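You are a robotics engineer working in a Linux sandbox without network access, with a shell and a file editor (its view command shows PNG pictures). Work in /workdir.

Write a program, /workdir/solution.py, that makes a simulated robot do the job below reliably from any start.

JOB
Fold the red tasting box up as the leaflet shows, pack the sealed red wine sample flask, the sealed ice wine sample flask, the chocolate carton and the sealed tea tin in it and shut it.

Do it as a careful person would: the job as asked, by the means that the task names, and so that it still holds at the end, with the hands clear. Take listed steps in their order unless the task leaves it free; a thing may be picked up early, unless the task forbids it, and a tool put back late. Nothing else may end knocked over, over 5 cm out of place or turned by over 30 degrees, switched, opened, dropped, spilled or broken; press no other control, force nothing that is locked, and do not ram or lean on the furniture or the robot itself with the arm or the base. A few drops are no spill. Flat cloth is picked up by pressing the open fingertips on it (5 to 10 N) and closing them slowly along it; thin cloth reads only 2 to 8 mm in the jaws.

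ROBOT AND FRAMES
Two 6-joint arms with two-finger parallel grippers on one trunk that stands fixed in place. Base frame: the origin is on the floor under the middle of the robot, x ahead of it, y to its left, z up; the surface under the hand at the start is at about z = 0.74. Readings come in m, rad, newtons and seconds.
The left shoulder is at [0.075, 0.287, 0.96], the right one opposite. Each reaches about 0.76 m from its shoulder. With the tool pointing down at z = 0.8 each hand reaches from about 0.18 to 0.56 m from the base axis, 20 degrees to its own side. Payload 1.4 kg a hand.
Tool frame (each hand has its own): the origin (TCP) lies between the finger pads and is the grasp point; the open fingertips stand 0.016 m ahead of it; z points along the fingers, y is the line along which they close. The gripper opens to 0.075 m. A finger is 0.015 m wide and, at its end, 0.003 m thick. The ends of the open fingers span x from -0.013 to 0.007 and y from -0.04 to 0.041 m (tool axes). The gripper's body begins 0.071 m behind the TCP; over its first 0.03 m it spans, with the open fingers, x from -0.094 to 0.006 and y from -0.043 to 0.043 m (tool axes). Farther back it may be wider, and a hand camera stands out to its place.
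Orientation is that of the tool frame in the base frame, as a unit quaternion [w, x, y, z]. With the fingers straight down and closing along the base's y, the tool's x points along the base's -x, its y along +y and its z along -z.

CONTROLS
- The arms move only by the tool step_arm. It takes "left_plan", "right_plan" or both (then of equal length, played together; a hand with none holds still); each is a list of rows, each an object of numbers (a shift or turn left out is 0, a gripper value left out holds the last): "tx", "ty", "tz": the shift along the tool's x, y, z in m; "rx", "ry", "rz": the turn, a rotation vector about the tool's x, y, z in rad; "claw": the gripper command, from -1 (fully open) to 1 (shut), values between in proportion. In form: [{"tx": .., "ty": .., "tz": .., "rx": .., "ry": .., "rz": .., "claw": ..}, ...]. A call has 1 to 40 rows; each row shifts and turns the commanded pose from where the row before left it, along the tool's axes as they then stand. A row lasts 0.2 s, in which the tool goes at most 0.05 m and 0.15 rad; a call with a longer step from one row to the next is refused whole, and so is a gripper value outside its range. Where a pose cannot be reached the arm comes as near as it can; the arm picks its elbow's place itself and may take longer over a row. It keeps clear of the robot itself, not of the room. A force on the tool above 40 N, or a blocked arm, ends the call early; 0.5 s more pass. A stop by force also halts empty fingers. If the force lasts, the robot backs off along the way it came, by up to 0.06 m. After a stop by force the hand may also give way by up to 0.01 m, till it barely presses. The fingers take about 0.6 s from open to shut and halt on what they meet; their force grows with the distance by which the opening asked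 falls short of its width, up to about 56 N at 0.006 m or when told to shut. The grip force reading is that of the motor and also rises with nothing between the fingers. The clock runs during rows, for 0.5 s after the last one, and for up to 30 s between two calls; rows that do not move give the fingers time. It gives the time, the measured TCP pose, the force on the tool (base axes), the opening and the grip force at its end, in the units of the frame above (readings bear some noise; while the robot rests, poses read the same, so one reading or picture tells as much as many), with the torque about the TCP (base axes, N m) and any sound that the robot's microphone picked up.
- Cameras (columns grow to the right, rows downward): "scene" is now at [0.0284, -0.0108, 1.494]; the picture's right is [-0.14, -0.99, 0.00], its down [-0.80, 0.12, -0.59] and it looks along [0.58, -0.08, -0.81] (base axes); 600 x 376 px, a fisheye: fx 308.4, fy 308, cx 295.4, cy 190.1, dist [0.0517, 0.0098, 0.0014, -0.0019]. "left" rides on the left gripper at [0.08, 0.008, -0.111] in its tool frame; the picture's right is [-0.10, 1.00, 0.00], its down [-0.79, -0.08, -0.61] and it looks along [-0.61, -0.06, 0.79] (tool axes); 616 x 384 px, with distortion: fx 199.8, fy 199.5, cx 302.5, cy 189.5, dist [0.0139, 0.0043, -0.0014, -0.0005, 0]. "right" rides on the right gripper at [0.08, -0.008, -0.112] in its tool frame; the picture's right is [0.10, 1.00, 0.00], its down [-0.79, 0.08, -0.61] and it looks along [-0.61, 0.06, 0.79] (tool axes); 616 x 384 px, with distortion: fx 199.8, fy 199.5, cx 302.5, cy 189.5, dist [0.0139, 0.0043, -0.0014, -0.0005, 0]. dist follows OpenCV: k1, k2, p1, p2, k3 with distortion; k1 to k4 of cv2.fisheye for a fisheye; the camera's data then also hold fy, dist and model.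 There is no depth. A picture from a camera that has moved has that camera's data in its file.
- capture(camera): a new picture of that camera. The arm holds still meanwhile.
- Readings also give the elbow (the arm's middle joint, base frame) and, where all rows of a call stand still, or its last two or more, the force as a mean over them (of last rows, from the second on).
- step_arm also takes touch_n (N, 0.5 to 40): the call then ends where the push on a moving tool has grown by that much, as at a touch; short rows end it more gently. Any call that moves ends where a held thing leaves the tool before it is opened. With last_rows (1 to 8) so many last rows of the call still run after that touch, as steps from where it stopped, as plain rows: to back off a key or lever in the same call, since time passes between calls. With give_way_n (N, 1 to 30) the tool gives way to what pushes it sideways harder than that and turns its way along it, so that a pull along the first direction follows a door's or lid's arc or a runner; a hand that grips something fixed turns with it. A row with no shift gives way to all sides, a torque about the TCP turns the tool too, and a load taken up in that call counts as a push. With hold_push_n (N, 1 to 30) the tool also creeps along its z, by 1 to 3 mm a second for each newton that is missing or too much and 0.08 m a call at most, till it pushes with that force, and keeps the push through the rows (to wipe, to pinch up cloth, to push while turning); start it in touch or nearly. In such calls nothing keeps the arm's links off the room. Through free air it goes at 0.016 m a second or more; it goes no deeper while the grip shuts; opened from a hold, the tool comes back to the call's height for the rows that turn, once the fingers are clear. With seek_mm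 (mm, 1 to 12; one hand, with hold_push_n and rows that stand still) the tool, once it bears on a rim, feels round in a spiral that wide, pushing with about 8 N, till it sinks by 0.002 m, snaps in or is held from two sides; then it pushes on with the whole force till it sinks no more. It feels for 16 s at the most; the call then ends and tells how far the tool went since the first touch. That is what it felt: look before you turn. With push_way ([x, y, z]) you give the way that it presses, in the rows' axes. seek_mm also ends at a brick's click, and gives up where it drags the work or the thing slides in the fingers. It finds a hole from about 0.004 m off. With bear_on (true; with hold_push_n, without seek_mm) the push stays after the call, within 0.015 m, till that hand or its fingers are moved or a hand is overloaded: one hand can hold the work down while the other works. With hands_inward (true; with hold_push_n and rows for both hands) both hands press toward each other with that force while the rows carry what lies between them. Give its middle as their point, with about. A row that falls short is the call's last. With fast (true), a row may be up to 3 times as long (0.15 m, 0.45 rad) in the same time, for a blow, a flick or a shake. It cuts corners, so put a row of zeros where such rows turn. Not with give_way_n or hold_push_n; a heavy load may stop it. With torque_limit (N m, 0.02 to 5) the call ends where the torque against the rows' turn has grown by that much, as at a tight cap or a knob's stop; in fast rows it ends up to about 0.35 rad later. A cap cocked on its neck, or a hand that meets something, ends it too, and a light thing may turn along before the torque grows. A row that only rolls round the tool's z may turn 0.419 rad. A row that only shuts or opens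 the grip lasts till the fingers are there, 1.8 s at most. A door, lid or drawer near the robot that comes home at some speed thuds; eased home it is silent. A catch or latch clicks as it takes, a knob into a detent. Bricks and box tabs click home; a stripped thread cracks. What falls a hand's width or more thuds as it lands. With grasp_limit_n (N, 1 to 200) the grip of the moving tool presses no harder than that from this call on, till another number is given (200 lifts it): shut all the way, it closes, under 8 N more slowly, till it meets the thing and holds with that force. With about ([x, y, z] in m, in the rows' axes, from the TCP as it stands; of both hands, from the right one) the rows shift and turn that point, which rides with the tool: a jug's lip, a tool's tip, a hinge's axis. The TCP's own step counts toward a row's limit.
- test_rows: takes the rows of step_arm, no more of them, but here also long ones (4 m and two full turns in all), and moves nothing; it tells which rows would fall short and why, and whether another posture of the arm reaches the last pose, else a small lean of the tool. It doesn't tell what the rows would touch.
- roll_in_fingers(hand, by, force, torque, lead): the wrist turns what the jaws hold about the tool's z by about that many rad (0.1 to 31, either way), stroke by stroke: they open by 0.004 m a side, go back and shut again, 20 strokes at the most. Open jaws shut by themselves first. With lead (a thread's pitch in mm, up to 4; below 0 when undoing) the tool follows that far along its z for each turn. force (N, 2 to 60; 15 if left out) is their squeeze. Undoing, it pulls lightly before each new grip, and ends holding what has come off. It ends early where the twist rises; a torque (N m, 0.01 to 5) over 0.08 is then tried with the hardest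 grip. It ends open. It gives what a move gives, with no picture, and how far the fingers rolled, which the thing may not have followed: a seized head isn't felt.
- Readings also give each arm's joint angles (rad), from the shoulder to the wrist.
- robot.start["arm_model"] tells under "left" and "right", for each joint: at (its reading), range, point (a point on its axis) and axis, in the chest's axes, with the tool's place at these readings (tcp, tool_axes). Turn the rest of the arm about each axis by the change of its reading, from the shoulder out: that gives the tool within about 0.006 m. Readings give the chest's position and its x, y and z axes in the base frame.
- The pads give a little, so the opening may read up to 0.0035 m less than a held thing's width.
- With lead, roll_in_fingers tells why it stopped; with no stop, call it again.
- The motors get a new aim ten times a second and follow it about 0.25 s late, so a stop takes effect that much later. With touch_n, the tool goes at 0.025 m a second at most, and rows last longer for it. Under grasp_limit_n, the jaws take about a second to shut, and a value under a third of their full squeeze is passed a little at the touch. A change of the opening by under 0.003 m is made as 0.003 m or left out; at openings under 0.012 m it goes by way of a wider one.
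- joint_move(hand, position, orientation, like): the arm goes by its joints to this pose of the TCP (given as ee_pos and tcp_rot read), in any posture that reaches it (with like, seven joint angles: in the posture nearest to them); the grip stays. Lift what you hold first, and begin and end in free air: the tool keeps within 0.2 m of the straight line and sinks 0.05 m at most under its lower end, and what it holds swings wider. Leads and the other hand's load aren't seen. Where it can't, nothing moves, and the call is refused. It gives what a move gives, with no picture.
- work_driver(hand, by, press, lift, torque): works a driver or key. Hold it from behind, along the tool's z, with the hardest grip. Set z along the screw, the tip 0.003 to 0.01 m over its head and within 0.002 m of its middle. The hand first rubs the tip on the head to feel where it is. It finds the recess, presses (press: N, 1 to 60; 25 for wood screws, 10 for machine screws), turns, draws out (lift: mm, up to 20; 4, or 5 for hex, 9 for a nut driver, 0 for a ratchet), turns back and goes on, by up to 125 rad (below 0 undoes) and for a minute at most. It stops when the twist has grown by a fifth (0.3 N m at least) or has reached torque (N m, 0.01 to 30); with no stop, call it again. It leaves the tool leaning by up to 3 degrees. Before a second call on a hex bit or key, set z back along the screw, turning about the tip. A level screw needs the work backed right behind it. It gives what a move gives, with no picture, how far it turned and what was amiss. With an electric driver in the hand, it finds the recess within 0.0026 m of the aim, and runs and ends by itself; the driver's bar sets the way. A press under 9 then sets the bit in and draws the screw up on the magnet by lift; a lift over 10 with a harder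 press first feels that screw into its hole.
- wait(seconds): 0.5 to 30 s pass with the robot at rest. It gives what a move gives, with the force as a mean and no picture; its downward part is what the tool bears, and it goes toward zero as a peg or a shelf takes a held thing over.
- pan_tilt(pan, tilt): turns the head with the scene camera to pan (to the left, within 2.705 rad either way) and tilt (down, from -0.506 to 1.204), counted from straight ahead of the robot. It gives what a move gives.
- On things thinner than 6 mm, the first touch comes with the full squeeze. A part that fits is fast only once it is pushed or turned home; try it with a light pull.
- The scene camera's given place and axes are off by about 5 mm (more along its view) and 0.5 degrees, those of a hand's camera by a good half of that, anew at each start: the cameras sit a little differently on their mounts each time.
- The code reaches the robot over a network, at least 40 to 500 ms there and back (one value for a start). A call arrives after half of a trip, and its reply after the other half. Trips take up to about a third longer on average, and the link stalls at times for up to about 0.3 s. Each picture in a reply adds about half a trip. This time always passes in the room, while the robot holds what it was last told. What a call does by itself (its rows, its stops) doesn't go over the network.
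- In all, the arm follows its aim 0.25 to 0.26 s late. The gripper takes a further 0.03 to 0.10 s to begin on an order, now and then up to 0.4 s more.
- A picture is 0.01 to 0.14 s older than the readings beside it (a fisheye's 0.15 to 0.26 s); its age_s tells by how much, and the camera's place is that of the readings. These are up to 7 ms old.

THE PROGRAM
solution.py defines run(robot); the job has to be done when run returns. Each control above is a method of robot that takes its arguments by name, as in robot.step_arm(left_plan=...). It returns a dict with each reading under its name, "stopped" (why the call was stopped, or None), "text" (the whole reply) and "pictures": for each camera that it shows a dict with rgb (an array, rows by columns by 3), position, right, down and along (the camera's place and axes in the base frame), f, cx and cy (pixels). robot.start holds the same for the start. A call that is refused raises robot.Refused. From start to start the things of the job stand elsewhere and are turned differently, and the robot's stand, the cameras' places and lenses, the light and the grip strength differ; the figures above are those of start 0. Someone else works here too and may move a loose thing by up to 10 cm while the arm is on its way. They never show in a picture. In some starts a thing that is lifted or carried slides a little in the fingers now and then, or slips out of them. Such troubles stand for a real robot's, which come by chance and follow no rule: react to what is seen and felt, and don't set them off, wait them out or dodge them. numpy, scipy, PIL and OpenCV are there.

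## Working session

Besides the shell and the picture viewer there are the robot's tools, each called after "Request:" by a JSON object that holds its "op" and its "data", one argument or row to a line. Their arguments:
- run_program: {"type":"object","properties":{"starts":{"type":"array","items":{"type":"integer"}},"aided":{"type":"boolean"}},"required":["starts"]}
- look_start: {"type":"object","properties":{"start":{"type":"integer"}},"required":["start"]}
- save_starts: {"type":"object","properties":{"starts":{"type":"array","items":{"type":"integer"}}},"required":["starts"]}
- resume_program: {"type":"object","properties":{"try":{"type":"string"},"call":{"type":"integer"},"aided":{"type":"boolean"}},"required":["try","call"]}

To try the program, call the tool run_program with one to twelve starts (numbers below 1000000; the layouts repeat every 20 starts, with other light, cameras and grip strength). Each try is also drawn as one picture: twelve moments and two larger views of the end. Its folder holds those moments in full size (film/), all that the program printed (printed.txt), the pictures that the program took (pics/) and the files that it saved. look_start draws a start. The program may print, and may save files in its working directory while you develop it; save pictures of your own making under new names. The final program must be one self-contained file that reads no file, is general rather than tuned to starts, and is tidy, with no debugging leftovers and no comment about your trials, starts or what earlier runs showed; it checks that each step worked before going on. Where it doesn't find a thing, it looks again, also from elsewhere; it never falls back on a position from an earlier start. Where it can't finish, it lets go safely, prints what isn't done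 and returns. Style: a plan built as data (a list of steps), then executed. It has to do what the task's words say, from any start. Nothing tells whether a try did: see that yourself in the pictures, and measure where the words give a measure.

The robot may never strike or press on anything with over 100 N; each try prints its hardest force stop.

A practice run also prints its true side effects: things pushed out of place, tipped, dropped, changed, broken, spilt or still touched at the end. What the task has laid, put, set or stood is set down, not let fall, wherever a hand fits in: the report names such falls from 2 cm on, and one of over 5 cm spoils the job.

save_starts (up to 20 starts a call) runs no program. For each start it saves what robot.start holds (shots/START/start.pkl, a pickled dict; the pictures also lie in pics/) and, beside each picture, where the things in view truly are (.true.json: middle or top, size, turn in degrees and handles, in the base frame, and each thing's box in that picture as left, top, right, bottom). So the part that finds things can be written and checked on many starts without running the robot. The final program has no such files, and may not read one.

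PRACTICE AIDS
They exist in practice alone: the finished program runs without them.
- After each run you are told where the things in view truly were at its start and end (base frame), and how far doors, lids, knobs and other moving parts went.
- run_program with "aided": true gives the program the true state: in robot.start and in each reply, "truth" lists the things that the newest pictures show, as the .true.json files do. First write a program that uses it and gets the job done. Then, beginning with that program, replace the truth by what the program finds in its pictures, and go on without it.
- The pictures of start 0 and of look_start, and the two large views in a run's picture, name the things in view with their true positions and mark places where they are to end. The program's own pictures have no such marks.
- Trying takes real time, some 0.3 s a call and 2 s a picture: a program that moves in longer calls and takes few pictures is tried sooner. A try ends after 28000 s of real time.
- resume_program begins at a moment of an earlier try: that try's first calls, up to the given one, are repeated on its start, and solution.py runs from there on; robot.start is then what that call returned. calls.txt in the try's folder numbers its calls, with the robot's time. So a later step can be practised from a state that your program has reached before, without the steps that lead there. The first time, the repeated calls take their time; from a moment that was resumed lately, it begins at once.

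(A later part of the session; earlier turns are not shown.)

```bash
cd /workdir && ls runs/057_start133 runs/057_start133/film; cat runs/057_start133/printed.txt; sed -n 330,480p runs/057_start133/calls.txt | cut -c1-200; cat dev/raw.py dev/mish.py
```

```text
runs/057_start133:
calls.txt
film
film.png
pics
printed.txt
solution.py

runs/057_start133/film:
00_0s.png
01_66s.png
02_112s.png
03_207s.png
04_291s.png
05_424s.png
06_480s.png
07_601s.png
08_697s.png
09_857s.png
10_954s.png
11_1014s.png
Could not fold the tuck in: 5 tries did not do it.
Not done: fold the tuck in; spread the sides; shut the lid
330 575.4 s capture
331 576.9 s step_arm
332 577.6 s step_arm
333 578.8 s step_arm
334 580.2 s step_arm
335 581.0 s step_arm
336 582.6 s step_arm
337 582.6 s capture
338 588.8 s step_arm
339 590.5 s step_arm
340 590.6 s capture
341 591.7 s step_arm
342 593.0 s step_arm
343 594.2 s step_arm
344 600.8 s step_arm
345 621.4 s wait
346 625.0 s step_arm
347 626.8 s step_arm
348 633.3 s wait
349 635.1 s step_arm
350 637.1 s step_arm
351 641.0 s step_arm
352 641.1 s capture
353 641.1 s capture
354 641.2 s capture
355 647.5 s step_arm
356 649.2 s step_arm
357 649.3 s capture
358 650.5 s step_arm
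359 651.9 s step_arm
360 656.5 s step_arm
361 677.1 s wait
362 680.8 s step_arm
363 682.6 s step_arm
364 689.1 s wait
365 690.9 s step_arm
366 692.9 s step_arm
367 696.7 s step_arm
368 696.8 s capture
369 696.9 s capture
370 697.0 s capture
371 704.1 s step_arm
372 706.0 s step_arm
373 706.0 s capture
374 707.2 s step_arm
375 708.4 s step_arm
376 709.5 s step_arm
377 715.2 s step_arm
378 735.7 s wait
379 739.3 s step_arm
380 741.1 s step_arm
381 747.7 s wait
382 750.5 s step_arm
383 752.5 s step_arm
384 756.4 s step_arm
385 756.4 s capture
386 756.5 s capture
387 756.6 s capture
388 764.9 s step_arm
389 766.7 s step_arm
390 766.8 s capture
391 768.0 s step_arm
392 769.1 s step_arm
393 770.1 s step_arm
394 774.4 s step_arm
395 782.9 s wait
396 785.1 s step_arm
397 787.9 s step_arm
398 794.5 s wait
399 797.4 s step_arm
400 799.4 s step_arm
401 805.4 s step_arm
402 805.4 s capture
403 805.5 s capture
404 805.6 s capture
405 817.2 s step_arm
406 819.0 s step_arm
407 819.1 s capture
408 820.2 s step_arm
409 821.4 s step_arm
410 822.6 s step_arm
411 825.9 s step_arm
412 834.5 s wait
413 836.6 s step_arm
414 839.5 s step_arm
415 846.1 s wait
416 848.9 s step_arm
417 850.9 s step_arm
418 856.9 s step_arm
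419 856.9 s capture
420 857.0 s capture
421 857.1 s capture
422 867.5 s step_arm
423 869.2 s step_arm
424 869.3 s capture
425 870.8 s step_arm
426 872.0 s step_arm
427 875.2 s step_arm
428 883.8 s wait
429 886.0 s step_arm
430 888.8 s step_arm
431 895.3 s wait
432 898.1 s step_arm
433 900.1 s step_arm
434 906.0 s step_arm
435 906.1 s capture
436 906.2 s capture
437 906.3 s capture
438 915.5 s step_arm
439 917.3 s step_arm
440 917.4 s capture
441 918.9 s step_arm
442 920.2 s step_arm
443 923.5 s step_arm
444 932.0 s wait
445 934.2 s step_arm
446 937.0 s step_arm
447 943.6 s wait
448 946.4 s step_arm
449 948.4 s step_arm
450 954.3 s step_arm
451 954.4 s capture
452 954.4 s capture
453 954.5 s capture
454 964.2 s step_arm
455 966.1 s step_arm
456 966.2 s capture
457 967.7 s step_arm
458 968.9 s step_arm
459 972.2 s step_arm
460 980.8 s wait
461 982.9 s step_arm
462 985.8 s step_arm
463 992.3 s wait
464 995.1 s step_arm
465 997.1 s step_arm
466 1003.1 s step_arm
467 1003.1 s capture
468 1003.2 s capture
469 1003.3 s capture
470 1008.6 s step_arm
471 1009.4 s step_arm
472 1010.2 s joint_move
473 1011.0 s joint_move
474 1014.1 s step_arm
# raw.py RUN cols scale names...
import sys,cv2,glob,numpy as np
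d=f'/workdir/runs/{sys.argv[1]}/'; cols=int(sys.argv[2]); sc=float(sys.argv[3]); ims=[]
for n in sys.argv[4:]:
    f=(glob.glob(d+f'pics/{n}_*.png')+glob.glob(d+f'film/{n}*'))[0]; im=cv2.imread(f)
    if 'scene' not in f and 'pics' in f: im=np.ascontiguousarray(im[::-1,::-1])
    im=cv2.resize(im,None,fx=sc,fy=sc,interpolation=cv2.INTER_CUBIC); cv2.putText(im,f.split('/')[-1],(4,16),0,0.5,(255,255,0),1); ims.append(im)
H=max(i.shape[0] for i in ims); W=max(i.shape[1] for i in ims); ims=[np.pad(i,((0,H-i.shape[0]),(0,W-i.shape[1]),(0,0))) for i in ims]
ims+=[ims[0]*0]*(-len(ims)%cols); cv2.imwrite('/workdir/view/a.jpg',np.vstack([np.hstack(ims[i:i+cols]) for i in range(0,len(ims),cols)]),[1,90])
# timeline of waits / mishaps from calls.txt
import sys,glob
for d in sorted(glob.glob(f'/workdir/runs/{sys.argv[1]}_*')):
    C=[l.split() for l in open(d+'/calls.txt')]; o=[]
    for a,b in zip(C,C[1:]):
        dt=float(b[1])-float(a[1])
        if b[3]=='wait': o.append(f'{dt-0.7:.0f}')
        if b[3]=='joint_move' and a[3]!='joint_move': o.append(f'M{b[0]}')
    print(d.split('_')[-1],*o,'end',C[-1][0],C[-1][1])
```

View /workdir/runs/057_start133/film.png

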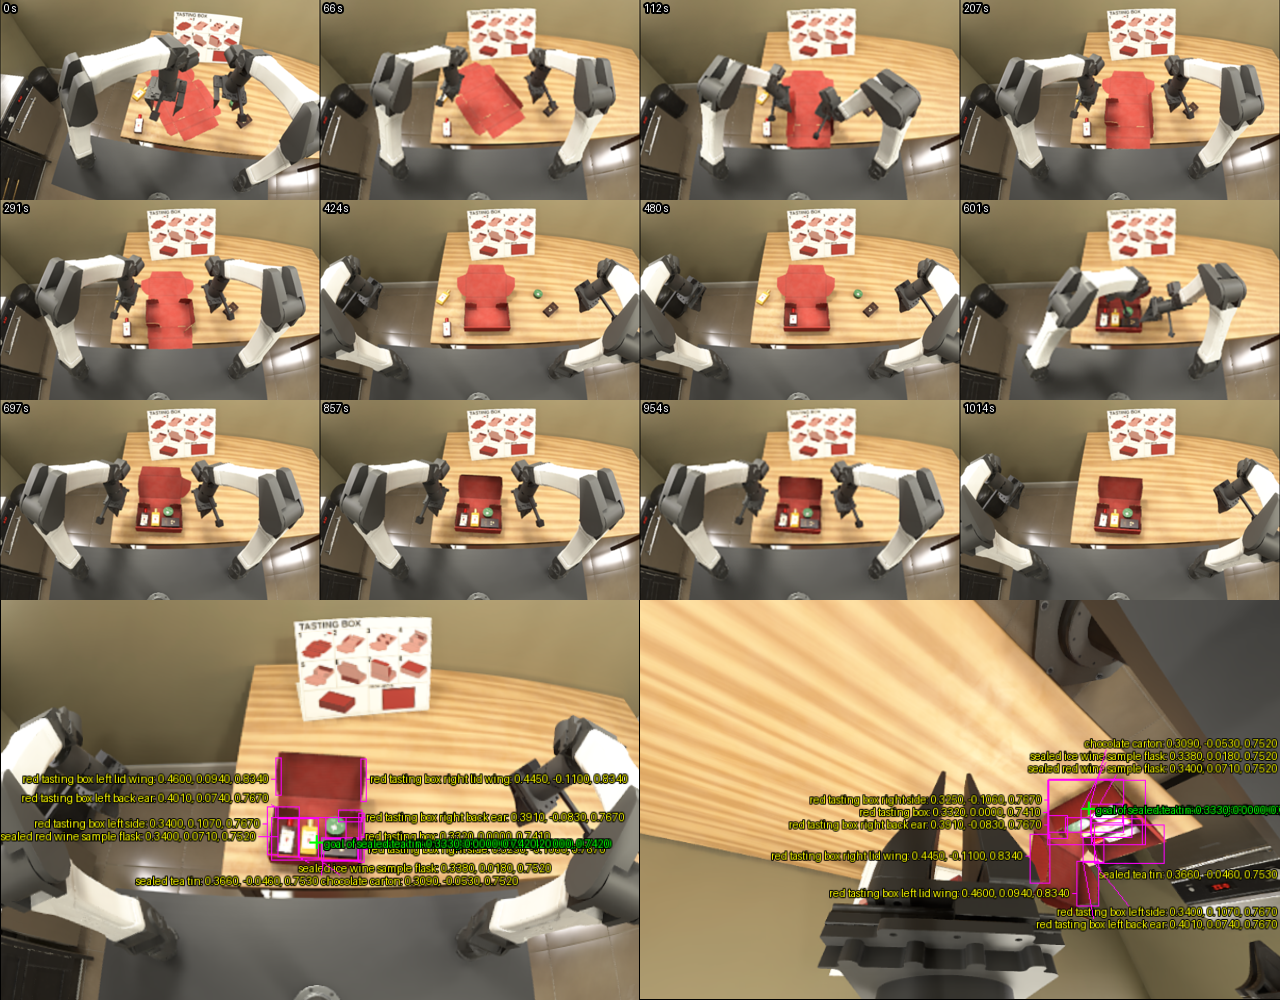

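```bash
cd /workdir && ls runs/057_start133/pics | grep png | tail -32; cat src/e_rig.py; sed -n 1,110p src/f_steps.py
```

```text
379_left.png
393_scene.png
394_left.png
395_right.png
398_left.png
410_scene.png
411_left.png
412_right.png
415_right.png
428_scene.png
429_left.png
430_right.png
433_right.png
446_scene.png
447_left.png
448_right.png
451_right.png
464_scene.png
465_left.png
466_right.png
469_right.png
481_scene.png
482_left.png
483_right.png
486_right.png
498_scene.png
499_left.png
500_right.png
503_right.png
514_scene.png
515_left.png
516_right.png
# ---------------------------------------------------------------- moving

# Where the fingertips are to be in the base frame, the grip's width (None: as it is), and the force and torque
# with which they are to press there.
Aim = namedtuple('Aim', 'tip R width wrench')
NO_PUSH = np.zeros(6)


def blend(a, b, part):
    return Aim(a.tip + (b.tip - a.tip) * part, a.R @ matrix(rotvec(a.R.T @ b.R) * part),
               a.width + (b.width - a.width) * part, a.wrench + (b.wrench - a.wrench) * part)


def row_count(a, b, step, swing):
    """How many rows lead from one aim to the next. A change of the push shifts the command, too."""
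    way, push = norm(b.tip - a.tip), norm((b.wrench - a.wrench)[:3])
    return int(np.ceil(max(way / step, norm(rotvec(a.R.T @ b.R)) / swing, push / 2.5, (way + 10 * push) / 44, 1)))


def as_steps(command, rows):
    """Aims and their commands as rows of step_arm, each a step from the command before."""
    for aim, (tip, R) in rows:
        (last_tip, last_R), command = command, (tip, R)
        shift = (tip - last_tip - TIP * (R - last_R)[:, 2]) @ last_R / 1000
        values = [*shift, *rotvec(last_R.T @ R), np.clip(1 - 2 * aim.width / OPEN, -1, 1)]
        yield dict(zip(('tx', 'ty', 'tz', 'rx', 'ry', 'rz', 'claw'), map(float, values)))


class Rig:
    """The robot, with what is known of its errors and of the box."""

    def __init__(self, robot):
        self.robot, self.reply = robot, robot.start
        self.arms = {h: Arm(robot.start['arm_model'][h], np.array(robot.start['chest position'])) for h in HANDS}
        self.belief = Belief(self.arms)
        self.bias = {h: np.zeros(6) for h in HANDS}
        self.command = {h: self.read(h) for h in HANDS}
        self.aim = {h: Aim(*self.tool(h), self.width(h), NO_PUSH) for h in HANDS}
        self.spots, self.evidence, self.load, self.course, self.clicks, self.attempt = {}, {}, {}, [], 0, 0

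    def call(self, control, **arguments):
        reply = getattr(self.robot, control)(**arguments)
        if 'left_ee_pos' in reply:
            self.reply = reply
        self.clicks += (reply.get('heard') or '').count('click')
        return reply

    def read(self, hand):
        w, x, y, z = self.reply[hand + '_tcp_rot']
        R = Rotation.from_quat([x, y, z, w]).as_matrix()
        return 1000 * np.array(self.reply[hand + '_ee_pos']) + TIP * R[:, 2], R

    def q(self, hand):
        return self.arms[hand].solve(*self.read(hand), np.array(self.reply[hand + '_joint angles'])[JOINTS])[0]

    def width(self, hand):
        return 1000 * self.reply[hand + '_gripper_width']

    def tool(self, hand):
        return self.belief.tool(hand, self.q(hand))

    def at(self, hand, point=(0, 0, 0)):
        """Where a point of the tool, given from the tip, truly is in the box frame."""
        tip, R = self.tool(hand)
        return self.belief.in_box(tip + R @ point)

    def pose(self, place, R, width=None, point=(0, 0, 0), force=(0, 0, 0)):
        """The Aim that puts a point of the tool at a place and presses there, all given in the box frame."""
        origin, axes = self.belief.box
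        lever, force = axes @ R @ point, axes @ force
        return Aim(origin + axes @ place - lever, axes @ R, width, np.r_[force, np.cross(lever, force)])

    def stance(self, hand, q, aim):
        """The joints' command for an aim that they reach at q, and the arm's balls, both true and as commanded."""
        arm, width = self.arms[hand], aim.width or 0
        command = np.clip(arm.pressing(q, aim.wrench) + self.bias[hand], *(arm.limits + [0.013, -0.013]).T)
        return command, np.array([self.belief.balls(hand, q, width), arm.balls(command, width)])

    def route(self, paths, step, swing, gap):
        """Cut the hands' paths into rows. Gives each hand's aims and commands, row by row."""
        aims, q = dict(self.aim), {h: self.q(h) for h in HANDS}
        balls = {h: self.stance(h, q[h], aims[h])[1] for h in HANDS}
        least_gap = min(gap, clearance(*balls.values()) - 3)
        rows = {h: [] for h in paths}
        for k in range(max(map(len, paths.values()))):
            goals = {h: path[min(k, len(path) - 1)] for h, path in paths.items()}
            goals = {h: g._replace(width=aims[h].width) if g.width is None else g for h, g in goals.items()}
            count = max(row_count(aims[h], goal, step, swing) for h, goal in goals.items())
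            for i in range(count):
                for h, goal in goals.items():
                    aim, arm = blend(aims[h], goal, (i + 1) / count), self.arms[h]
                    q[h], miss = self.belief.joints(h, aim.tip, aim.R, q[h])
                    command, balls[h] = self.stance(h, q[h], aim)
                    if miss > 1 or arm.room(q[h]) < -0.01 or shelf_clearance(balls[h]) < 1:
                        raise OutOfReach(f'the {h} hand cannot reach {self.belief.in_box(aim.tip).round()}')
                    rows[h].append((aim, arm.pose(command)[:2]))
                if clearance(*balls.values()) < least_gap:
                    raise OutOfReach('the hands would meet')
            aims.update(goals)
        return rows

    def go(self, paths, step=30, swing=0.11, gap=5, slips=2, **options):
        """Take each hand through its list of aims, both in step and a gap apart, by at most step (mm) and swing (rad)
        a row. It goes on after a few stops for card that slides out from between the fingers."""
        rows = self.route(paths, step, swing, gap)
        while any(rows.values()):
            plans = {h + '_plan': list(as_steps(self.command[h], rows[h][:40])) for h in rows}
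            reply = self.call('step_arm', **plans, **options)
            cut = re.search(r'(?:stopped in|out of reach.*?) row (\d+)', reply['text'])
            done = int(cut[1]) if cut else 40
            for h in rows:
                (self.aim[h], self.command[h]), rows[h] = rows[h][:done][-1], rows[h][done:]
            if reply['stopped']:
                remainder = {h: [self.aim[h]] + [aim for aim, _ in rows.get(h, [])] for h in HANDS}
                for h in HANDS:
                    self.start_anew(h)
                if 'left the tool' in reply['stopped']:
                    if slips and not self.load:
                        return self.go(remainder, step + 1, swing + 0.005, gap, slips - 1, **options)
                    self.load = {}
            if reply['stopped'] or 'out of reach' in reply['text']:
                raise Failed(f"a move was cut short ({reply['stopped'] or 'out of reach'})")

    def go_any(self, choices, **options):
        """Go by the first of some choices of paths that the arms can follow."""
        for paths in choices[:-1]:
            with suppress(OutOfReach):
                return self.go(paths, **options)
        self.go(choices[-1], **options)

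    def descend(self, hand, path, step):
        """Go through a path, at whose end nothing may hold the fingers up."""
        self.go({hand: path}, step=step, gap=0)
        if self.tool(hand)[0][2] > path[-1].tip[2] + 10:
            raise Failed(f'something is in the way of the {hand} hand')

    def start_anew(self, hand):
        """The robot has taken the hand's present pose for its command."""
        self.command[hand], self.aim[hand] = self.read(hand), Aim(*self.tool(hand), self.aim[hand].width, NO_PUSH)

    def pin(self, hand):
        """Give the robot the hand's command outright, in case a row that fell short has left it elsewhere."""
        tip, R = self.command[hand]
        self.call('joint_move', hand=hand, position=list((tip - TIP * R[:, 2]) / 1000),
                  orientation=list(np.roll(Rotation.from_matrix(R).as_quat(), 1)),
                  like=self.reply[hand + '_joint angles'])

    def settle(self, *hands, within=1.5, tries=2):
        """Work off what sag and friction leave between free hands and their aims."""
        for _ in range(tries):
            off = [h for h in hands if norm(self.tool(h)[0] - self.aim[h].tip) > within]
            if not off:
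                return
            for h in off:
                q = self.q(h)
                wanted = self.belief.joints(h, self.aim[h].tip, self.aim[h].R, q)[0]
                self.bias[h] = np.clip(self.bias[h] + 0.8 * (wanted - q), -0.04, 0.04)
            self.go({h: [self.aim[h]] for h in off})

    def pinch(self, aims, **options):
        """Shut the fingers on the card at these aims."""
        self.go({h: [aim] * 2 for h, aim in aims.items()}, step=15, **options)
        if min(map(self.width, aims)) < CARD / 4:
            raise Failed('the fingers have missed the card')

    def wait(self, seconds):
        self.call('wait', seconds=seconds)

    def shoot(self, camera):
        picture = self.call('capture', camera=camera)['pictures'][camera]
        return Shot(camera, picture, {h: self.q(h) for h in HANDS}, {h: self.width(h) for h in HANDS})

    def learn(self, shot, radius=8):
        """Update the belief by a shot; the aims follow, so that the hands stay where they are."""
        q = {h: self.belief.joints(h, aim.tip, aim.R, self.q(h))[0] for h, aim in self.aim.items()}
        counts = self.belief.update(shot, radius)
        self.aim = {h: Aim(*self.belief.tool(h, q[h]), aim.width, aim.wrench) for h, aim in self.aim.items()}
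        return counts

    def look(self, camera, radius=8):
        return self.learn(self.shoot(camera), radius)

    def check(self, hand, shift=3):
        """Take a fresh look at the box, which may have slid, with this hand's camera or else another."""
        self.belief.loosen(shift)
        if not any(self.look(camera, 10) for camera in (hand, OTHER[hand], 'scene')):
            raise Failed('the box is not where it was')

    def posture(self, hand, aim):
        """The joint readings for an aim, the arm's balls there, and how freely it gets there (below 0: not at all)."""
        q, miss = self.belief.joints(hand, aim.tip, aim.R, self.arms[hand].posture(aim.tip, aim.R))
        balls = self.stance(hand, q, aim)[1]
        gap = min(shelf_clearance(balls), (balls[0, 2 * len(FINGER):] @ [0, 0, 1, -1]).min() - TABLE - 4)
        freedom = min(300 * (self.arms[hand].room(q) - 0.05), 2 * gap - 8, 100 * (q[2] - 0.4))
        return q, balls, -miss if miss > 1 else freedom

    def lifted(self, hand, aim, height):
        """An aim without its push and at least this high over the table, leaning if only that gets it there."""
        aim = aim._replace(tip=vec(*aim.tip[:2], max(aim.tip[2], TABLE + height)), wrench=NO_PUSH)
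        axis = np.cross(aim.tip - self.arms[hand].points[0], UP)
        leaning = (aim._replace(R=turn(axis / norm(axis), lean) @ aim.R) for lean in range(0, 31, 5))
        return next((a for a in leaning if self.posture(hand, a)[2] > 0), aim)

    def card_gap(self, hand, aim):
        """The gap between the card and a hand there, with the sample that it may hold."""
        load = [np.r_[aim.tip + turn(UP, angle) @ U * 35, 9] for angle in range(0, 360, 45) if hand in self.load]
        return card_clearance(self.belief.angles, self.belief.in_box([*self.posture(hand, aim)[1][0], *load]))

    def over(self, hand, goal, height, start=None):
        """A path up to this height, or as much higher as the card needs, across as the joints take it, and down."""
        for level in range(height, 251, 30):
            ends = [self.lifted(hand, aim, level) for aim in (start or self.aim[hand], goal)]
            a, b = (self.posture(hand, aim)[0] for aim in ends)
            across = [self.lifted(hand, Aim(*self.belief.tool(hand, q), goal.width, NO_PUSH), level - 10)
                      for q in np.linspace(a, b, 10)[1:-1]]
            if all(self.card_gap(hand, aim) > 14 for aim in across):
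                break
        return [ends[0], across[2], across[5], ends[1], goal]

    def travel(self, goals, height=85):
        """Take the hands over the work to their goals: together, one after the other, or by way of their rests."""
        paths = {h: self.over(h, goal, height) for h, goal in goals.items()}
        choices = [paths] + [{h: path if h == first else path[:1] * 3 + path for h, path in paths.items()}
                             for first in goals]
        away = {h: self.over(h, rest(h), height) for h in goals}
        back = {h: self.over(h, goal, height, rest(h))[1:] for h, goal in goals.items()}
        for last in goals:
            choices.append({h: away[h] + away[h][-1:] * 3 + back[h] if h == last else path[:1] * 4 + path
                            for h, path in paths.items()})
        self.go_any(choices, step=40, swing=0.135)


def rest(hand):
    """Where a hand waits, out of the other one's way and out of the head camera's view of the box."""
    return Aim(vec(300, 430 * SIGN[hand], 930), down(-30 * SIGN[hand], -10), None, NO_PUSH)


# ---------------------------------------------------------------- getting ready

# Poses of the left hand (ahead of the box, to its side, height, yaw, pitch, roll) from which it looks at the blank.
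LOOKOUTS = [(20, 170, 130, -45, -15, 0), (-30, 130, 70, 20, -25, 0), (90, 130, 60, -10, -5, -25),
            (30, 170, 60, -10, -15, 15), (20, 110, 60, -60, -35, 0), (-40, 140, 60, -90, -5, 20),
            (20, 140, 60, -100, -10, -12), (40, 140, 70, -135, -10, 15), (0, 150, 90, -60, -15, 0)]


def park(rig, *hands, height=130):
    rig.travel({h: rest(h) for h in hands or HANDS}, height)


def calibrate(rig):
    """Find the blank, and learn from its outline where the hands truly are."""
    park(rig)
    rig.call('pan_tilt', pan=0, tilt=1.05)
    rig.wait(0.5)
    belief, shot = rig.belief, rig.shoot('scene')
    belief.assume(belief.PLACE, (400, 0, 0), 10)
    belief.search(shot, 240, range(-180, 180, 3))
    if not belief.update(shot, 8):
        raise Failed('the flat box is not to be seen')
    origin = np.clip(belief.box[0], (350, -70, TABLE), (400, 70, TABLE))
    fits = dict.fromkeys(HANDS, 0)
    for *place, yaw, pitch, roll in LOOKOUTS:
        try:
            rig.go({h: [Aim(origin + mirrored(h, place), mirrored(h, down(yaw, pitch, roll)), 0, NO_PUSH)] * 3
                    for h in HANDS}, swing=0.13)
        except OutOfReach:
            continue
        for h in HANDS:
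            fits[h] += bool(rig.look(h, 28))
    if min(fits.values()) < 5:
        raise Failed("the hands' cameras do not make out the flat box")
    belief.table, belief.leaflet = survey_table(belief, shot)


def is_inside(rig, spot):
    return beyond('floor', rig.belief.in_box([spot]))[0] < 0


def sight(rig, name, shot, near, span, yaws=ALL_YAWS):
    """Look for a sample in a shot. If it is there, note the x and y of its body and the way its cap points.
    The evidence for that way adds up for as long as a flask is found where it was thought to be."""
    item, last = ITEMS[name], rig.spots.pop(name, None)
    spot = find_item(rig.belief, shot, item, near, span, 0, yaws)
    rig.say('sight', name[:4], shot.camera, *(() if spot is None else (rig.belief.in_box(spot)[:2].round(), spot[2], round(cap_evidence(rig.belief, shot, item, spot), 2) if item.flask else '')))  # dev
    if spot is None:
        return False
    if item.flask:
        ahead = cap_evidence(rig.belief, shot, item, spot)
        if last is not None and norm((spot - last)[:2]) < 20:
            ahead += rig.evidence[name] * cos(spot[2] - last[2])
        spot[2] += 180 * (ahead < 0)
        rig.evidence[name] = abs(ahead)
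    rig.spots[name] = spot
    return True


def middle(item, spot):
    """The middle of a sample, cap included, on the table."""
    return vec(*spot[:2], TABLE) + turn(UP, spot[2]) @ U * item.flask * CAP / 2


def footprint(item, spot):
    """Points round a sample, cap included, on the table."""
    half = vec(item.length + item.flask * CAP, item.width, 0) / 2 - item.corner * (U + V)
    rays = np.array([turn(UP, angle) @ U for angle in range(10, 360, 20)])
    return middle(item, spot) + (np.sign(rays) * half + item.corner * rays) @ turn(UP, spot[2]).T


def recognise(rig, shots, creases):
    """Fit the box to some shots, the head camera's first: with these creases as they are thought to be, and as the red
    in the pictures suggests. The fit that covers the red best is kept. Where none holds, search the table."""
    belief, fits = rig.belief, []

    def revise():
        return any([belief.revise(shots, POSTURES[crease]) for crease in creases])

    def fit():
        holds = 2 * sum(bool(rig.learn(shot, 10)) for shot in shots) > len(shots)
        if holds:
            fits.append((sum(belief.cover(shot, [{}])[0] for shot in shots), belief.x.copy(), belief.P.copy()))
        return holds

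    belief.loosen(4)
    for crease in {c for name in creases for c in lineage(name)}:
        belief.expect(crease, belief.angles[crease], 7 if crease in creases else 4)
    rig.measured(creases)  # dev
    x, P = belief.x.copy(), belief.P.copy()
    fit()
    for searches in range(3):
        belief.x, belief.P = x.copy(), P.copy()
        for k in range(searches):
            rig.say('FAILED fit: searching')  # dev
            if k:
                revise()
            belief.search(shots[0], 140, range(-90, 91, 3))
        if (revise() or searches) and fit() and revise():
            fit()
        if fits:
            _, belief.x, belief.P = max(fits, key=lambda entry: entry[0])
            rig.cheat()  # dev
            rig.tell(','.join(creases))  # dev
            return
    belief.x, belief.P = x, P
    raise Failed('the box does not look as it should')


def survey(rig, creases=()):
```

```bash
cd /workdir && python3 dev/raw.py 057_start133 3 0.8 429 430 433 447 448 451 465 466 469 515 516 514; sed -n 110,200p src/f_steps.py
```

```text
def survey(rig, creases=()):
    """Take the hands out of the way and find the box again with the head camera. Gives the shot."""
    park(rig)
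    shot = rig.shoot('scene')
    recognise(rig, [shot], creases)
    return shot


def measure(rig, creases):
    """Look at the box with all cameras, for the angles of some creases."""
    origin = np.clip(rig.belief.box[0], (330, -100, TABLE), (420, 100, TABLE))
    rig.travel({h: Aim(origin + mirrored(h, (-30, 185, 100)), mirrored(h, down(-10)), 0, NO_PUSH) for h in HANDS}, 100)
    recognise(rig, [rig.shoot(camera) for camera in ('scene', *HANDS)], creases)


def locate(rig, name, shot):
    """Find a sample in a shot of the head camera, or else with its hand's camera from a few places over the table."""
    hand, origin = ITEMS[name].hand, rig.belief.box[0]
    if sight(rig, name, shot, (430, origin[1] + 200 * SIGN[hand]), 330):
        return
    for x, y in ((320, 0), (300, 240), (480, 240), (480, 0), (380, 400)):
        above = vec(x, origin[1] + y * SIGN[hand], TABLE)
        rig.travel({hand: rig.lifted(hand, Aim(above, down(), OPEN, NO_PUSH), 150)})
        if sight(rig, name, rig.shoot(hand), above - 40 * U, 150):
            return
    raise Failed(f'the {name} is nowhere to be seen')


def locate_all(rig):
    """Find the samples that are not yet in the box."""
    shot = survey(rig)
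    for name in ITEMS:
        if name not in rig.spots or not is_inside(rig, rig.spots[name]):
            locate(rig, name, shot)


# ---------------------------------------------------------------- making room

# Where the box is best folded (x, y, yaw), and what it and the fingers then take up of the table, in the box frame.
BENCH, MIDDLE = vec(375, 0, 0), vec(340, 0, 0)
ELBOW_ROOM = bounds(np.array([(u, s * v) for u, v in ((-190, 165), (-20, 185), (50, 185), (220, 158), (292, 105))
                              for s in (1, -1)]))


def relative(place, points):
    """Points of the base frame in the frame of a box at this place."""
    return (points - vec(*place[:2], TABLE)) @ turn(UP, place[2])


def sweep_gaps(course, points):
    """The gaps between some points and the flat blank, all along a course."""
    places = np.vstack([np.linspace(a, b, 6) for a, b in zip(course, course[1:])])
    return np.array([min(beyond(name, relative(place, points)).min() for name in PANELS) for place in places])


def leaflet_gap(rig, place):
    """The gap between the leaflet and the flat blank at a place."""
    return away_from(rig.belief.leaflet, RIM[::3] @ turn(UP, place[2]).T + place).min()


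def choose_bench(rig):
    """Choose where to fold the box and by what course to slide it there, clear of the leaflet and the flasks."""
    flasks = np.vstack([footprint(item, rig.spots[name]) for name, item in ITEMS.items() if item.flask])

    def cost(place):
        crowding = max(0, 12 - leaflet_gap(rig, place)) + max(0, -away_from(ELBOW_ROOM, relative(place, flasks)).min())
        return norm((place - BENCH) / [10, 70, 7]) ** 2 + crowding

    start = rig.belief.place
    bench = min(BENCH + np.mgrid[-40:21:5, -140:41:5, -9:10:3].reshape(3, -1).T, key=cost)

    def course(detour):
        return [start, (start + bench) / 2 + detour, bench]

    def ease(detour):
        return (np.minimum(sweep_gaps(course(detour), flasks), 6).sum()
                + 5 * min(leaflet_gap(rig, course(detour)[1]), 10) - norm(detour) / 10)

    rig.course = course(max(np.mgrid[-30:31:15, -60:1:15, 0:1].reshape(3, -1).T, key=ease))
    rig.say('course', *np.round(rig.course), 'cost', round(cost(bench), 1), 'gaps', sweep_gaps(rig.course, flasks).round()[[0, 2, 5, 8, 11]], round(leaflet_gap(rig, bench)))  # dev


def room_beside(rig, points):
    """How far points lie from where the blank will slide and be folded."""
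    return min(sweep_gaps(rig.course, points).min() - 10, away_from(ELBOW_ROOM, relative(rig.course[-1], points)).min())


def is_at(rig, place):
    return (np.abs(rig.belief.place - place) < [9, 7, 3]).all()
```

View /workdir/view/a.jpg

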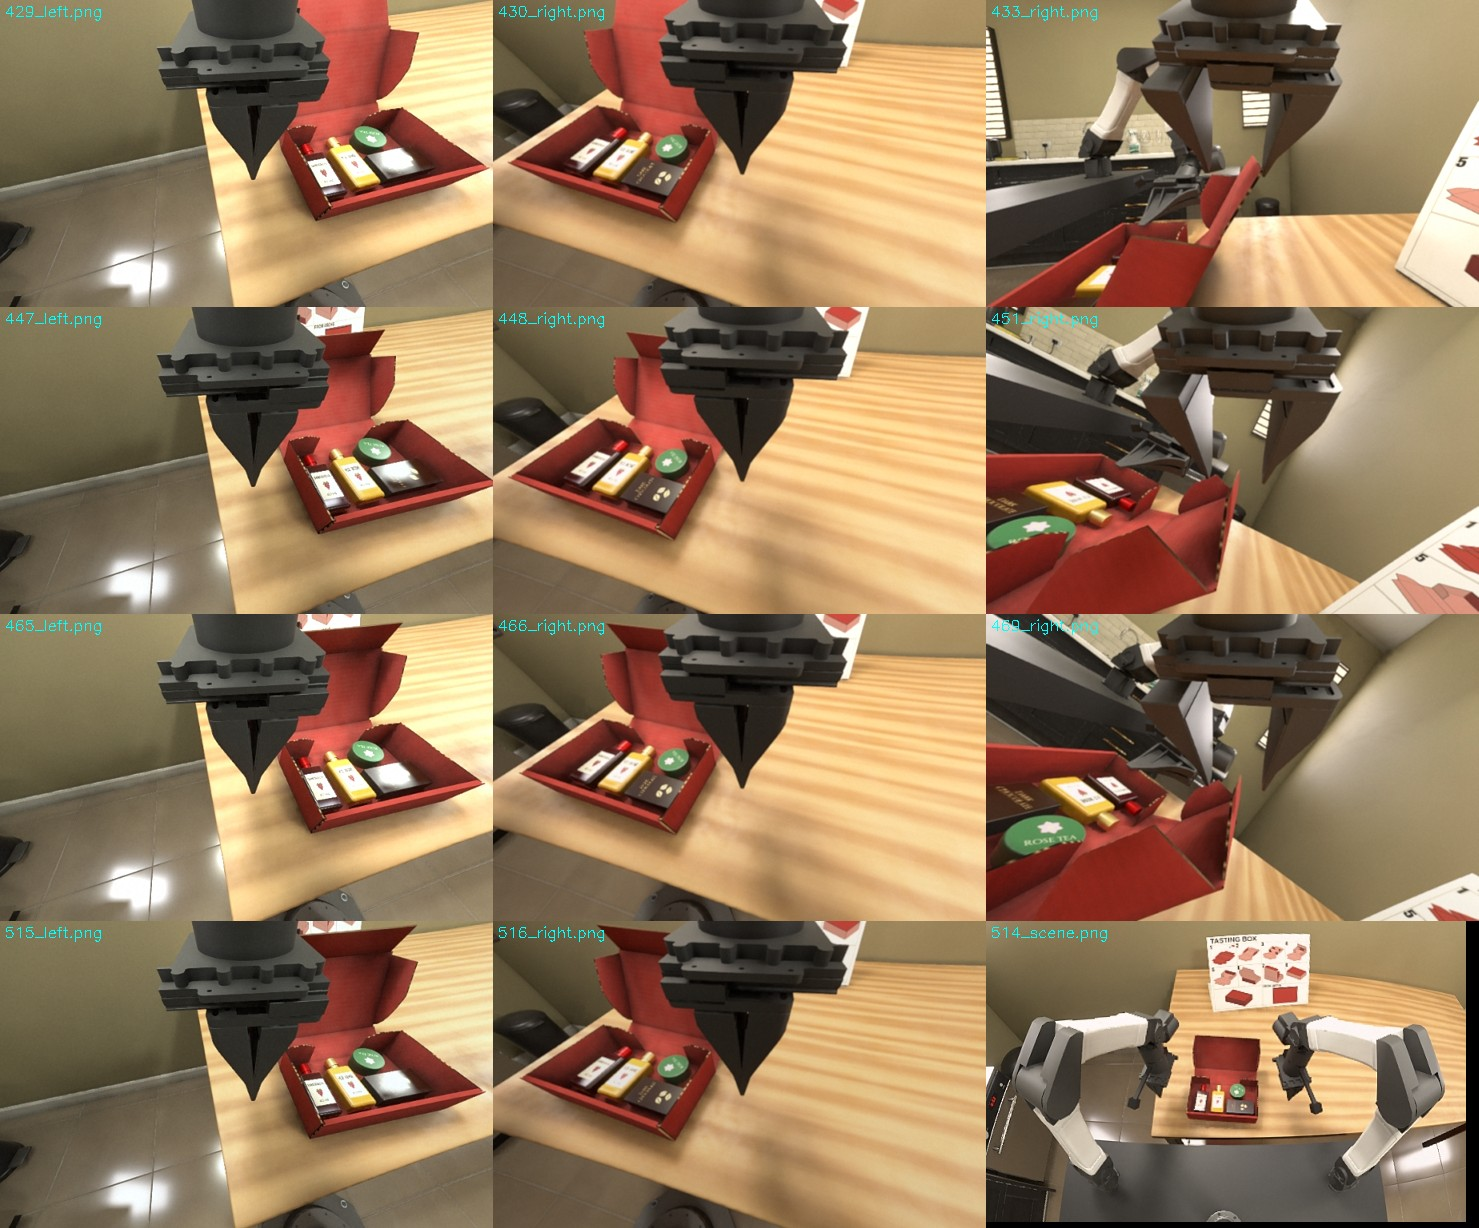

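```bash
cd /workdir && cat > dev/ends.py <<'EOF'
# ends.py RUN : last film frame of each try, cropped
import sys,cv2,glob,numpy as np
ims=[]
for d in sorted(glob.glob(f'/workdir/runs/{sys.argv[1]}_*')):
    f=sorted(glob.glob(d+'/film/*'))[-1]; im=cv2.imread(f); h,w=im.shape[:2]
    im=im[int(h*.05):int(h*.85),int(w*.27):int(w*.73)]; im=cv2.resize(im,(380,414),interpolation=cv2.INTER_CUBIC)
    cv2.putText(im,d.split('_')[-1],(4,16),0,0.6,(255,255,0),2); ims.append(im)
ims+=[ims[0]*0]*(-len(ims)%4); cv2.imwrite('/workdir/view/a.jpg',np.vstack([np.hstack(ims[i:i+4]) for i in range(0,len(ims),4)]),[1,90])
EOF
python3 dev/ends.py 057; cat dev/e9.py dev/harness.py dev/ears.py; cat src/c_box.py | sed -n 1,70p
```

```text
def main(g):
    for i in range(getattr(g,'step',0),len(PLAN)):
        g.step=i
        if PLAN[i].purpose.startswith(STOP): break
        carry_out(g,PLAN[i],TRIES)
        if PLAN[i].act in (pack,shut_lid): g.titems()
    g.tell('END')
STOP='xx'; TRIES=4
import pickle, traceback
DRY=False; DIG=0; CHEAT=False
def I(v): return ','.join(str(int(round(x))) for x in v)
def AB(n): return ''.join(w[0] for w in n.replace('red tasting box ','').replace('lid wing','wing').replace('lid flap','tuck').split()).upper()
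def tang(T): return ' '.join(sorted(f"{AB(t['name'])}={t['now']:.{DIG}f}" for t in T or [] if 'now' in t and abs(t['now'])>2))+''.join(f" B{I(np.array(t['centre'])*1000)},{t['yaw']+90:.0f},{t.get('tilt',0):.0f}" for t in T or [] if t['name']=='red tasting box')
class Dev(Rig):
    def __init__(s,robot):
        s.io=dict(out=open('out.txt','w'),log=[],states={},T=None,A={})
        if STATE:
            d=pickle.loads(STATE); A={}
            for h in HANDS: A[h]=Arm.__new__(Arm); A[h].__dict__.update(d['arms'][h])
            b=Belief(A); b.__dict__.update(d['belief']); d.update(arms=A,belief=b,aim={h:Aim(*a) for h,a in d['aim'].items()},load={h:Aim(*a) for h,a in (d['load'] or {}).items()},robot=robot); s.__dict__.update(d)
        else: s.calls=0; Rig.__init__(s,robot)
    def mark(s):
        d={k:v for k,v in s.__dict__.items() if k not in('io','robot')}
        d.update(arms={h:a.__dict__ for h,a in s.arms.items()},belief={k:v for k,v in s.belief.__dict__.items() if k!='arms'},aim={h:tuple(a) for h,a in s.aim.items()},load={h:tuple(a) for h,a in s.load.items()},reply={k:v for k,v in s.reply.items() if k not in('pictures','truth')})
        s.io['states'][s.calls]=pickle.dumps(d)
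    def say(s,*a): print(*a,file=s.io['out'],flush=True)
    def call(s,control,**k):
        s.mark(); r=Rig.call(s,control,**k); s.calls+=1
        if r.get('truth'): s.io['T']=r['truth']
        for t in r.get('truth') or []:
            n=t['name'].replace('red tasting box ','').replace('lid wing','wing').replace('lid flap','tuck')
            if 'now' in t and n in CREASES: s.io['A'][n]=(t['now'],s.calls)
        extra=[(k,r[k]) for k in r if not any(x in k for x in ('allow','arm_model','_ee_pos','_tcp_rot','contact_force','wrist_torque','gripper_width','finger_force','joint angles','_elbow','chest','head pan','mean force','stops so far')) and k not in ('stopped','text','time','truth','pictures','taken')]
        if extra: s.say(f'#{s.calls} !!',str(extra)[:200])
        return r
    def show(s,*hs,tag=''):
        o=f'#{s.calls} {tag}'
        for h in hs:
            t=s.at(h); o+=f" {h[0]} {I(t)} e {I(t-s.belief.in_box(s.aim[h].tip))} F {I(s.reply[h+'_contact_force'])} w{s.width(h):.0f}"
        s.say(o,'|',tang(s.io['T']))
    def go(s,paths,*a,**k):
        import sys
        try: Rig.go(s,paths,*a,**k)
        finally:
            f=sys._getframe(1)
            if f.f_code.co_name not in ('settle','calibrate','go_any','take'): s.show(*(HANDS if f.f_code.co_name=='descend' else paths),tag=f.f_code.co_name)
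    def shoot(s,camera):
        sh=Rig.shoot(s,camera); s.io['log'].append(dict(call=s.calls,shot=(camera,sh.picture,sh.q,sh.widths),x=s.belief.x.copy(),P=s.belief.P.copy(),truth=s.io['T'])); return sh
    def look(s,camera,*a,**k):
        if DRY: s.calls+=1; return {n:(50,50) for n in PANELS}
        r=Rig.look(s,camera,*a,**k); s.io['log'][-1].update(x1=s.belief.x.copy(),counts=r)
        if not r: s.say(f'#{s.calls} look {camera} FAILED')
        return r
    def tell(s,tag=''):
        s.say(f"#{s.calls} [{tag}] t={s.reply['time']:.0f} est",' '.join(sorted(f'{AB(n)}={a:.0f}' for n,a in s.belief.angles.items() if abs(a)>2)),'B'+I(s.belief.x[Belief.PLACE]),'| true',tang(s.io['T']))
    def titems(s):
        T={t['name']:t for t in s.io['T'] or []}; b=T.get('red tasting box')
        if b: s.say('items',' '.join(f"{n.replace('sealed ','')[:3]} {I((np.array(t['centre'])-b['centre'])*1000@turn(UP,b['yaw']+90))},{t['yaw']-b['yaw']:.0f}" for n,t in T.items() if 'sealed' in n or 'choc' in n))
    def measured(s,creases):
        if not DRY: s.io['log'][-1].update(measure=creases,xm=s.belief.x.copy(),Pm=s.belief.P.copy(),A=dict(s.io['A']))
    def cheat(s):
        for n,(a,c) in s.io['A'].items():
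            if abs(a-s.belief.angles[n])>6 and c>s.calls-4:
                s.say('CHEAT' if CHEAT else 'OFF',n,round(s.belief.angles[n]),round(a))
                if CHEAT: s.belief.expect(n,a,2)
def run(robot):
    np.set_printoptions(suppress=True,linewidth=200,precision=2)
    g=Dev(robot); _rv=Belief.revise
    def rv(b,*a):
        A=b.angles; r=not DRY and _rv(b,*a)
        if r: g.say(f'#{g.calls} REVISED',*(f'{AB(n)} {A[n]:.0f}->{x:.0f}' for n,x in b.angles.items() if x!=A[n]))
        return r
    Belief.revise=rv
    try: main(g)
    except Exception: g.say(f'#{g.calls}',' / '.join(l.strip() for l in traceback.format_exc().splitlines() if 'File' in l and 'line' in l)[-300:],traceback.format_exc().splitlines()[-1])
    g.mark(); pickle.dump(g.io['log'],open('log.pkl','wb')); pickle.dump(g.io['states'],open('states.pkl','wb'))
import re,glob,sys
for d in sorted(glob.glob(f'/workdir/runs/{sys.argv[1]}_*')):
    L=open(d+'/out.txt').read().splitlines(); o=[d.split('_')[-1]]
    for l in L:
        m=re.match(r'(left|right) back ear \((.*?)\) ([\d.]+)',l)
        if m: o.append(f'{m[1][0]}({m[2].replace(" ","")}){float(m[3]):.0f}')
        m=re.search(r'\[(left|right) back ear\] t=\d+ est (.*?)\| true (.*)',l)
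        if m:
            k=m[1][0].upper()+'BE'; g=lambda s:(re.search(k+r'=(\d+)',s) or [0,'?'])[1]
            o.append(f'->{g(m[2])}/{g(m[3])}')
        m=re.search(r'\[(front wall|back wall|lid,tuck|drawn|END)\] t=\d+ est (.*?)\| true (.*)',l)
        if m: o.append('\n   '+m[1]+': '+' / '.join(' '.join(re.findall(r'\b(?:BW|WT|L|T|LS|RS)=-?\d+',x)) for x in (m[2],m[3])))
        if 'MISHAP' in l: o.append('\n   '+l[:150])
    print(*o)
# ---------------------------------------------------------------- the box

CARD = 1.6
# A panel of the flat blank: what it hangs on, a point of its crease, the way out from the crease, its outline
# (which begins and ends at that crease) and those sides of the outline where further panels hang on it.
Panel = namedtuple('Panel', 'parent hinge out outline creases')


def blank():
    def both(half):
        return half + [(u, -v) for u, v in half[::-1]]

    panels = {
        'floor': (None, (0, 0), (1, 0), both([(-65, 106), (65, 106)]), (0, 1, 2)),
        'front wall': ('floor', (-65, 0), (-1, 0), both([(-65, 106), (-117, 106)]), (1,)),
        'wall top': ('front wall', (-117, 0), (-1, 0), both([(-117, 104), (-121, 104)]), (1,)),
        'inner wall': ('wall top', (-121, 0), (-1, 0), both([(-121, 103.6), (-171.5, 100.8), (-171.5, 76),
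                                                             (-173.5, 75), (-173.5, 41), (-171.5, 40)]), ()),
        'back wall': ('floor', (65, 0), (1, 0), both([(65, 106), (117, 106)]), (1,)),
        'lid': ('back wall', (117, 0), (1, 0), both([(117, 102), (238.2, 102)]), (0, 1, 2)),
        'tuck': ('lid', (238.2, 0), (1, 0), both([(238.2, 98.1), (283.2, 86)]), ())}
    for side, s in SIGN.items():
        for name, parent, hinge, out, outline, creases in (
                ('side', 'floor', (0, 106), (0, 1), [(-62.5, 106), (-62.5, 157.2), (62.5, 157.2), (62.5, 106)], (0, 2)),
                ('front ear', side + ' side', (-62.5, 130), (-1, 0),
                 [(-62.5, 157.2), (-102, 156.2), (-121.7, 146.3), (-121.7, 108), (-62.5, 108)], ()),
                ('back ear', side + ' side', (62.5, 130), (1, 0),
                 [(62.5, 157.2), (99.8, 156.1), (119.3, 146.1), (119.3, 108), (62.5, 108)], ()),
                ('wing', 'lid', (170, 102), (0, 1),
                 [(120.9, 102), (127.3, 118.2), (142.7, 132.1), (170.2, 147.1), (216.3, 147), (234.1, 102)], ())):
            panels[f'{side} {name}'] = (parent, vec(1, s) * hinge, vec(1, s) * out, vec(1, s) * outline, creases)
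    return {name: Panel(parent, vec(*hinge, 0), vec(*out, 0), np.c_[outline, np.zeros(len(outline))], creases)
            for name, (parent, hinge, out, outline, creases) in panels.items()}


PANELS = blank()
CREASES = list(PANELS)[1:]
# The angles at which each crease may be found; the lid's and the inner wall's together with those that carry them.
POSTURES = {crease: [{crease: angle} for angle in range(0, 97, 4)] for crease in CREASES}
POSTURES['lid'] = [{'back wall': back, 'lid': lid} for back in range(30, 91, 6) for lid in range(-6, 91, 6)
                   if back > 80 or back + lid < 125]
POSTURES['inner wall'] = [{'front wall': wall, 'wall top': roll, 'inner wall': roll}
                          for wall in range(36, 91, 6) for roll in range(0, 91, 6) if wall < 80 or roll > 80]


def placed(angles):
    """For each panel, the turn and shift that take it from the flat blank to its place in the box frame."""
    places = {'floor': (np.eye(3), UP * CARD / 2)}
    for name in CREASES:
        panel = PANELS[name]
        R, shift = places[panel.parent]
        fold = turn(np.cross(panel.out, UP), angles.get(name, 0))
        places[name] = (R @ fold, shift + R @ (panel.hinge - fold @ panel.hinge))
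    return places


def lineage(name):
    """The creases between a panel and the floor."""
    return [name] + lineage(PANELS[name].parent) if name in CREASES else []


def bounds(outline):
    """Outward normals and offsets of the sides of an outline's convex hull."""
    hull = cv2.convexHull(outline[:, :2].astype(np.float32))[:, 0].astype(float)
    along = np.roll(hull, -1, 0) - hull
    normals = np.c_[along[:, 1], -along[:, 0]] / np.linalg.norm(along, axis=1)[:, None]
    return normals, (hull * normals).sum(1)


BOUNDS = {name: bounds(panel.outline) for name, panel in PANELS.items()}
```

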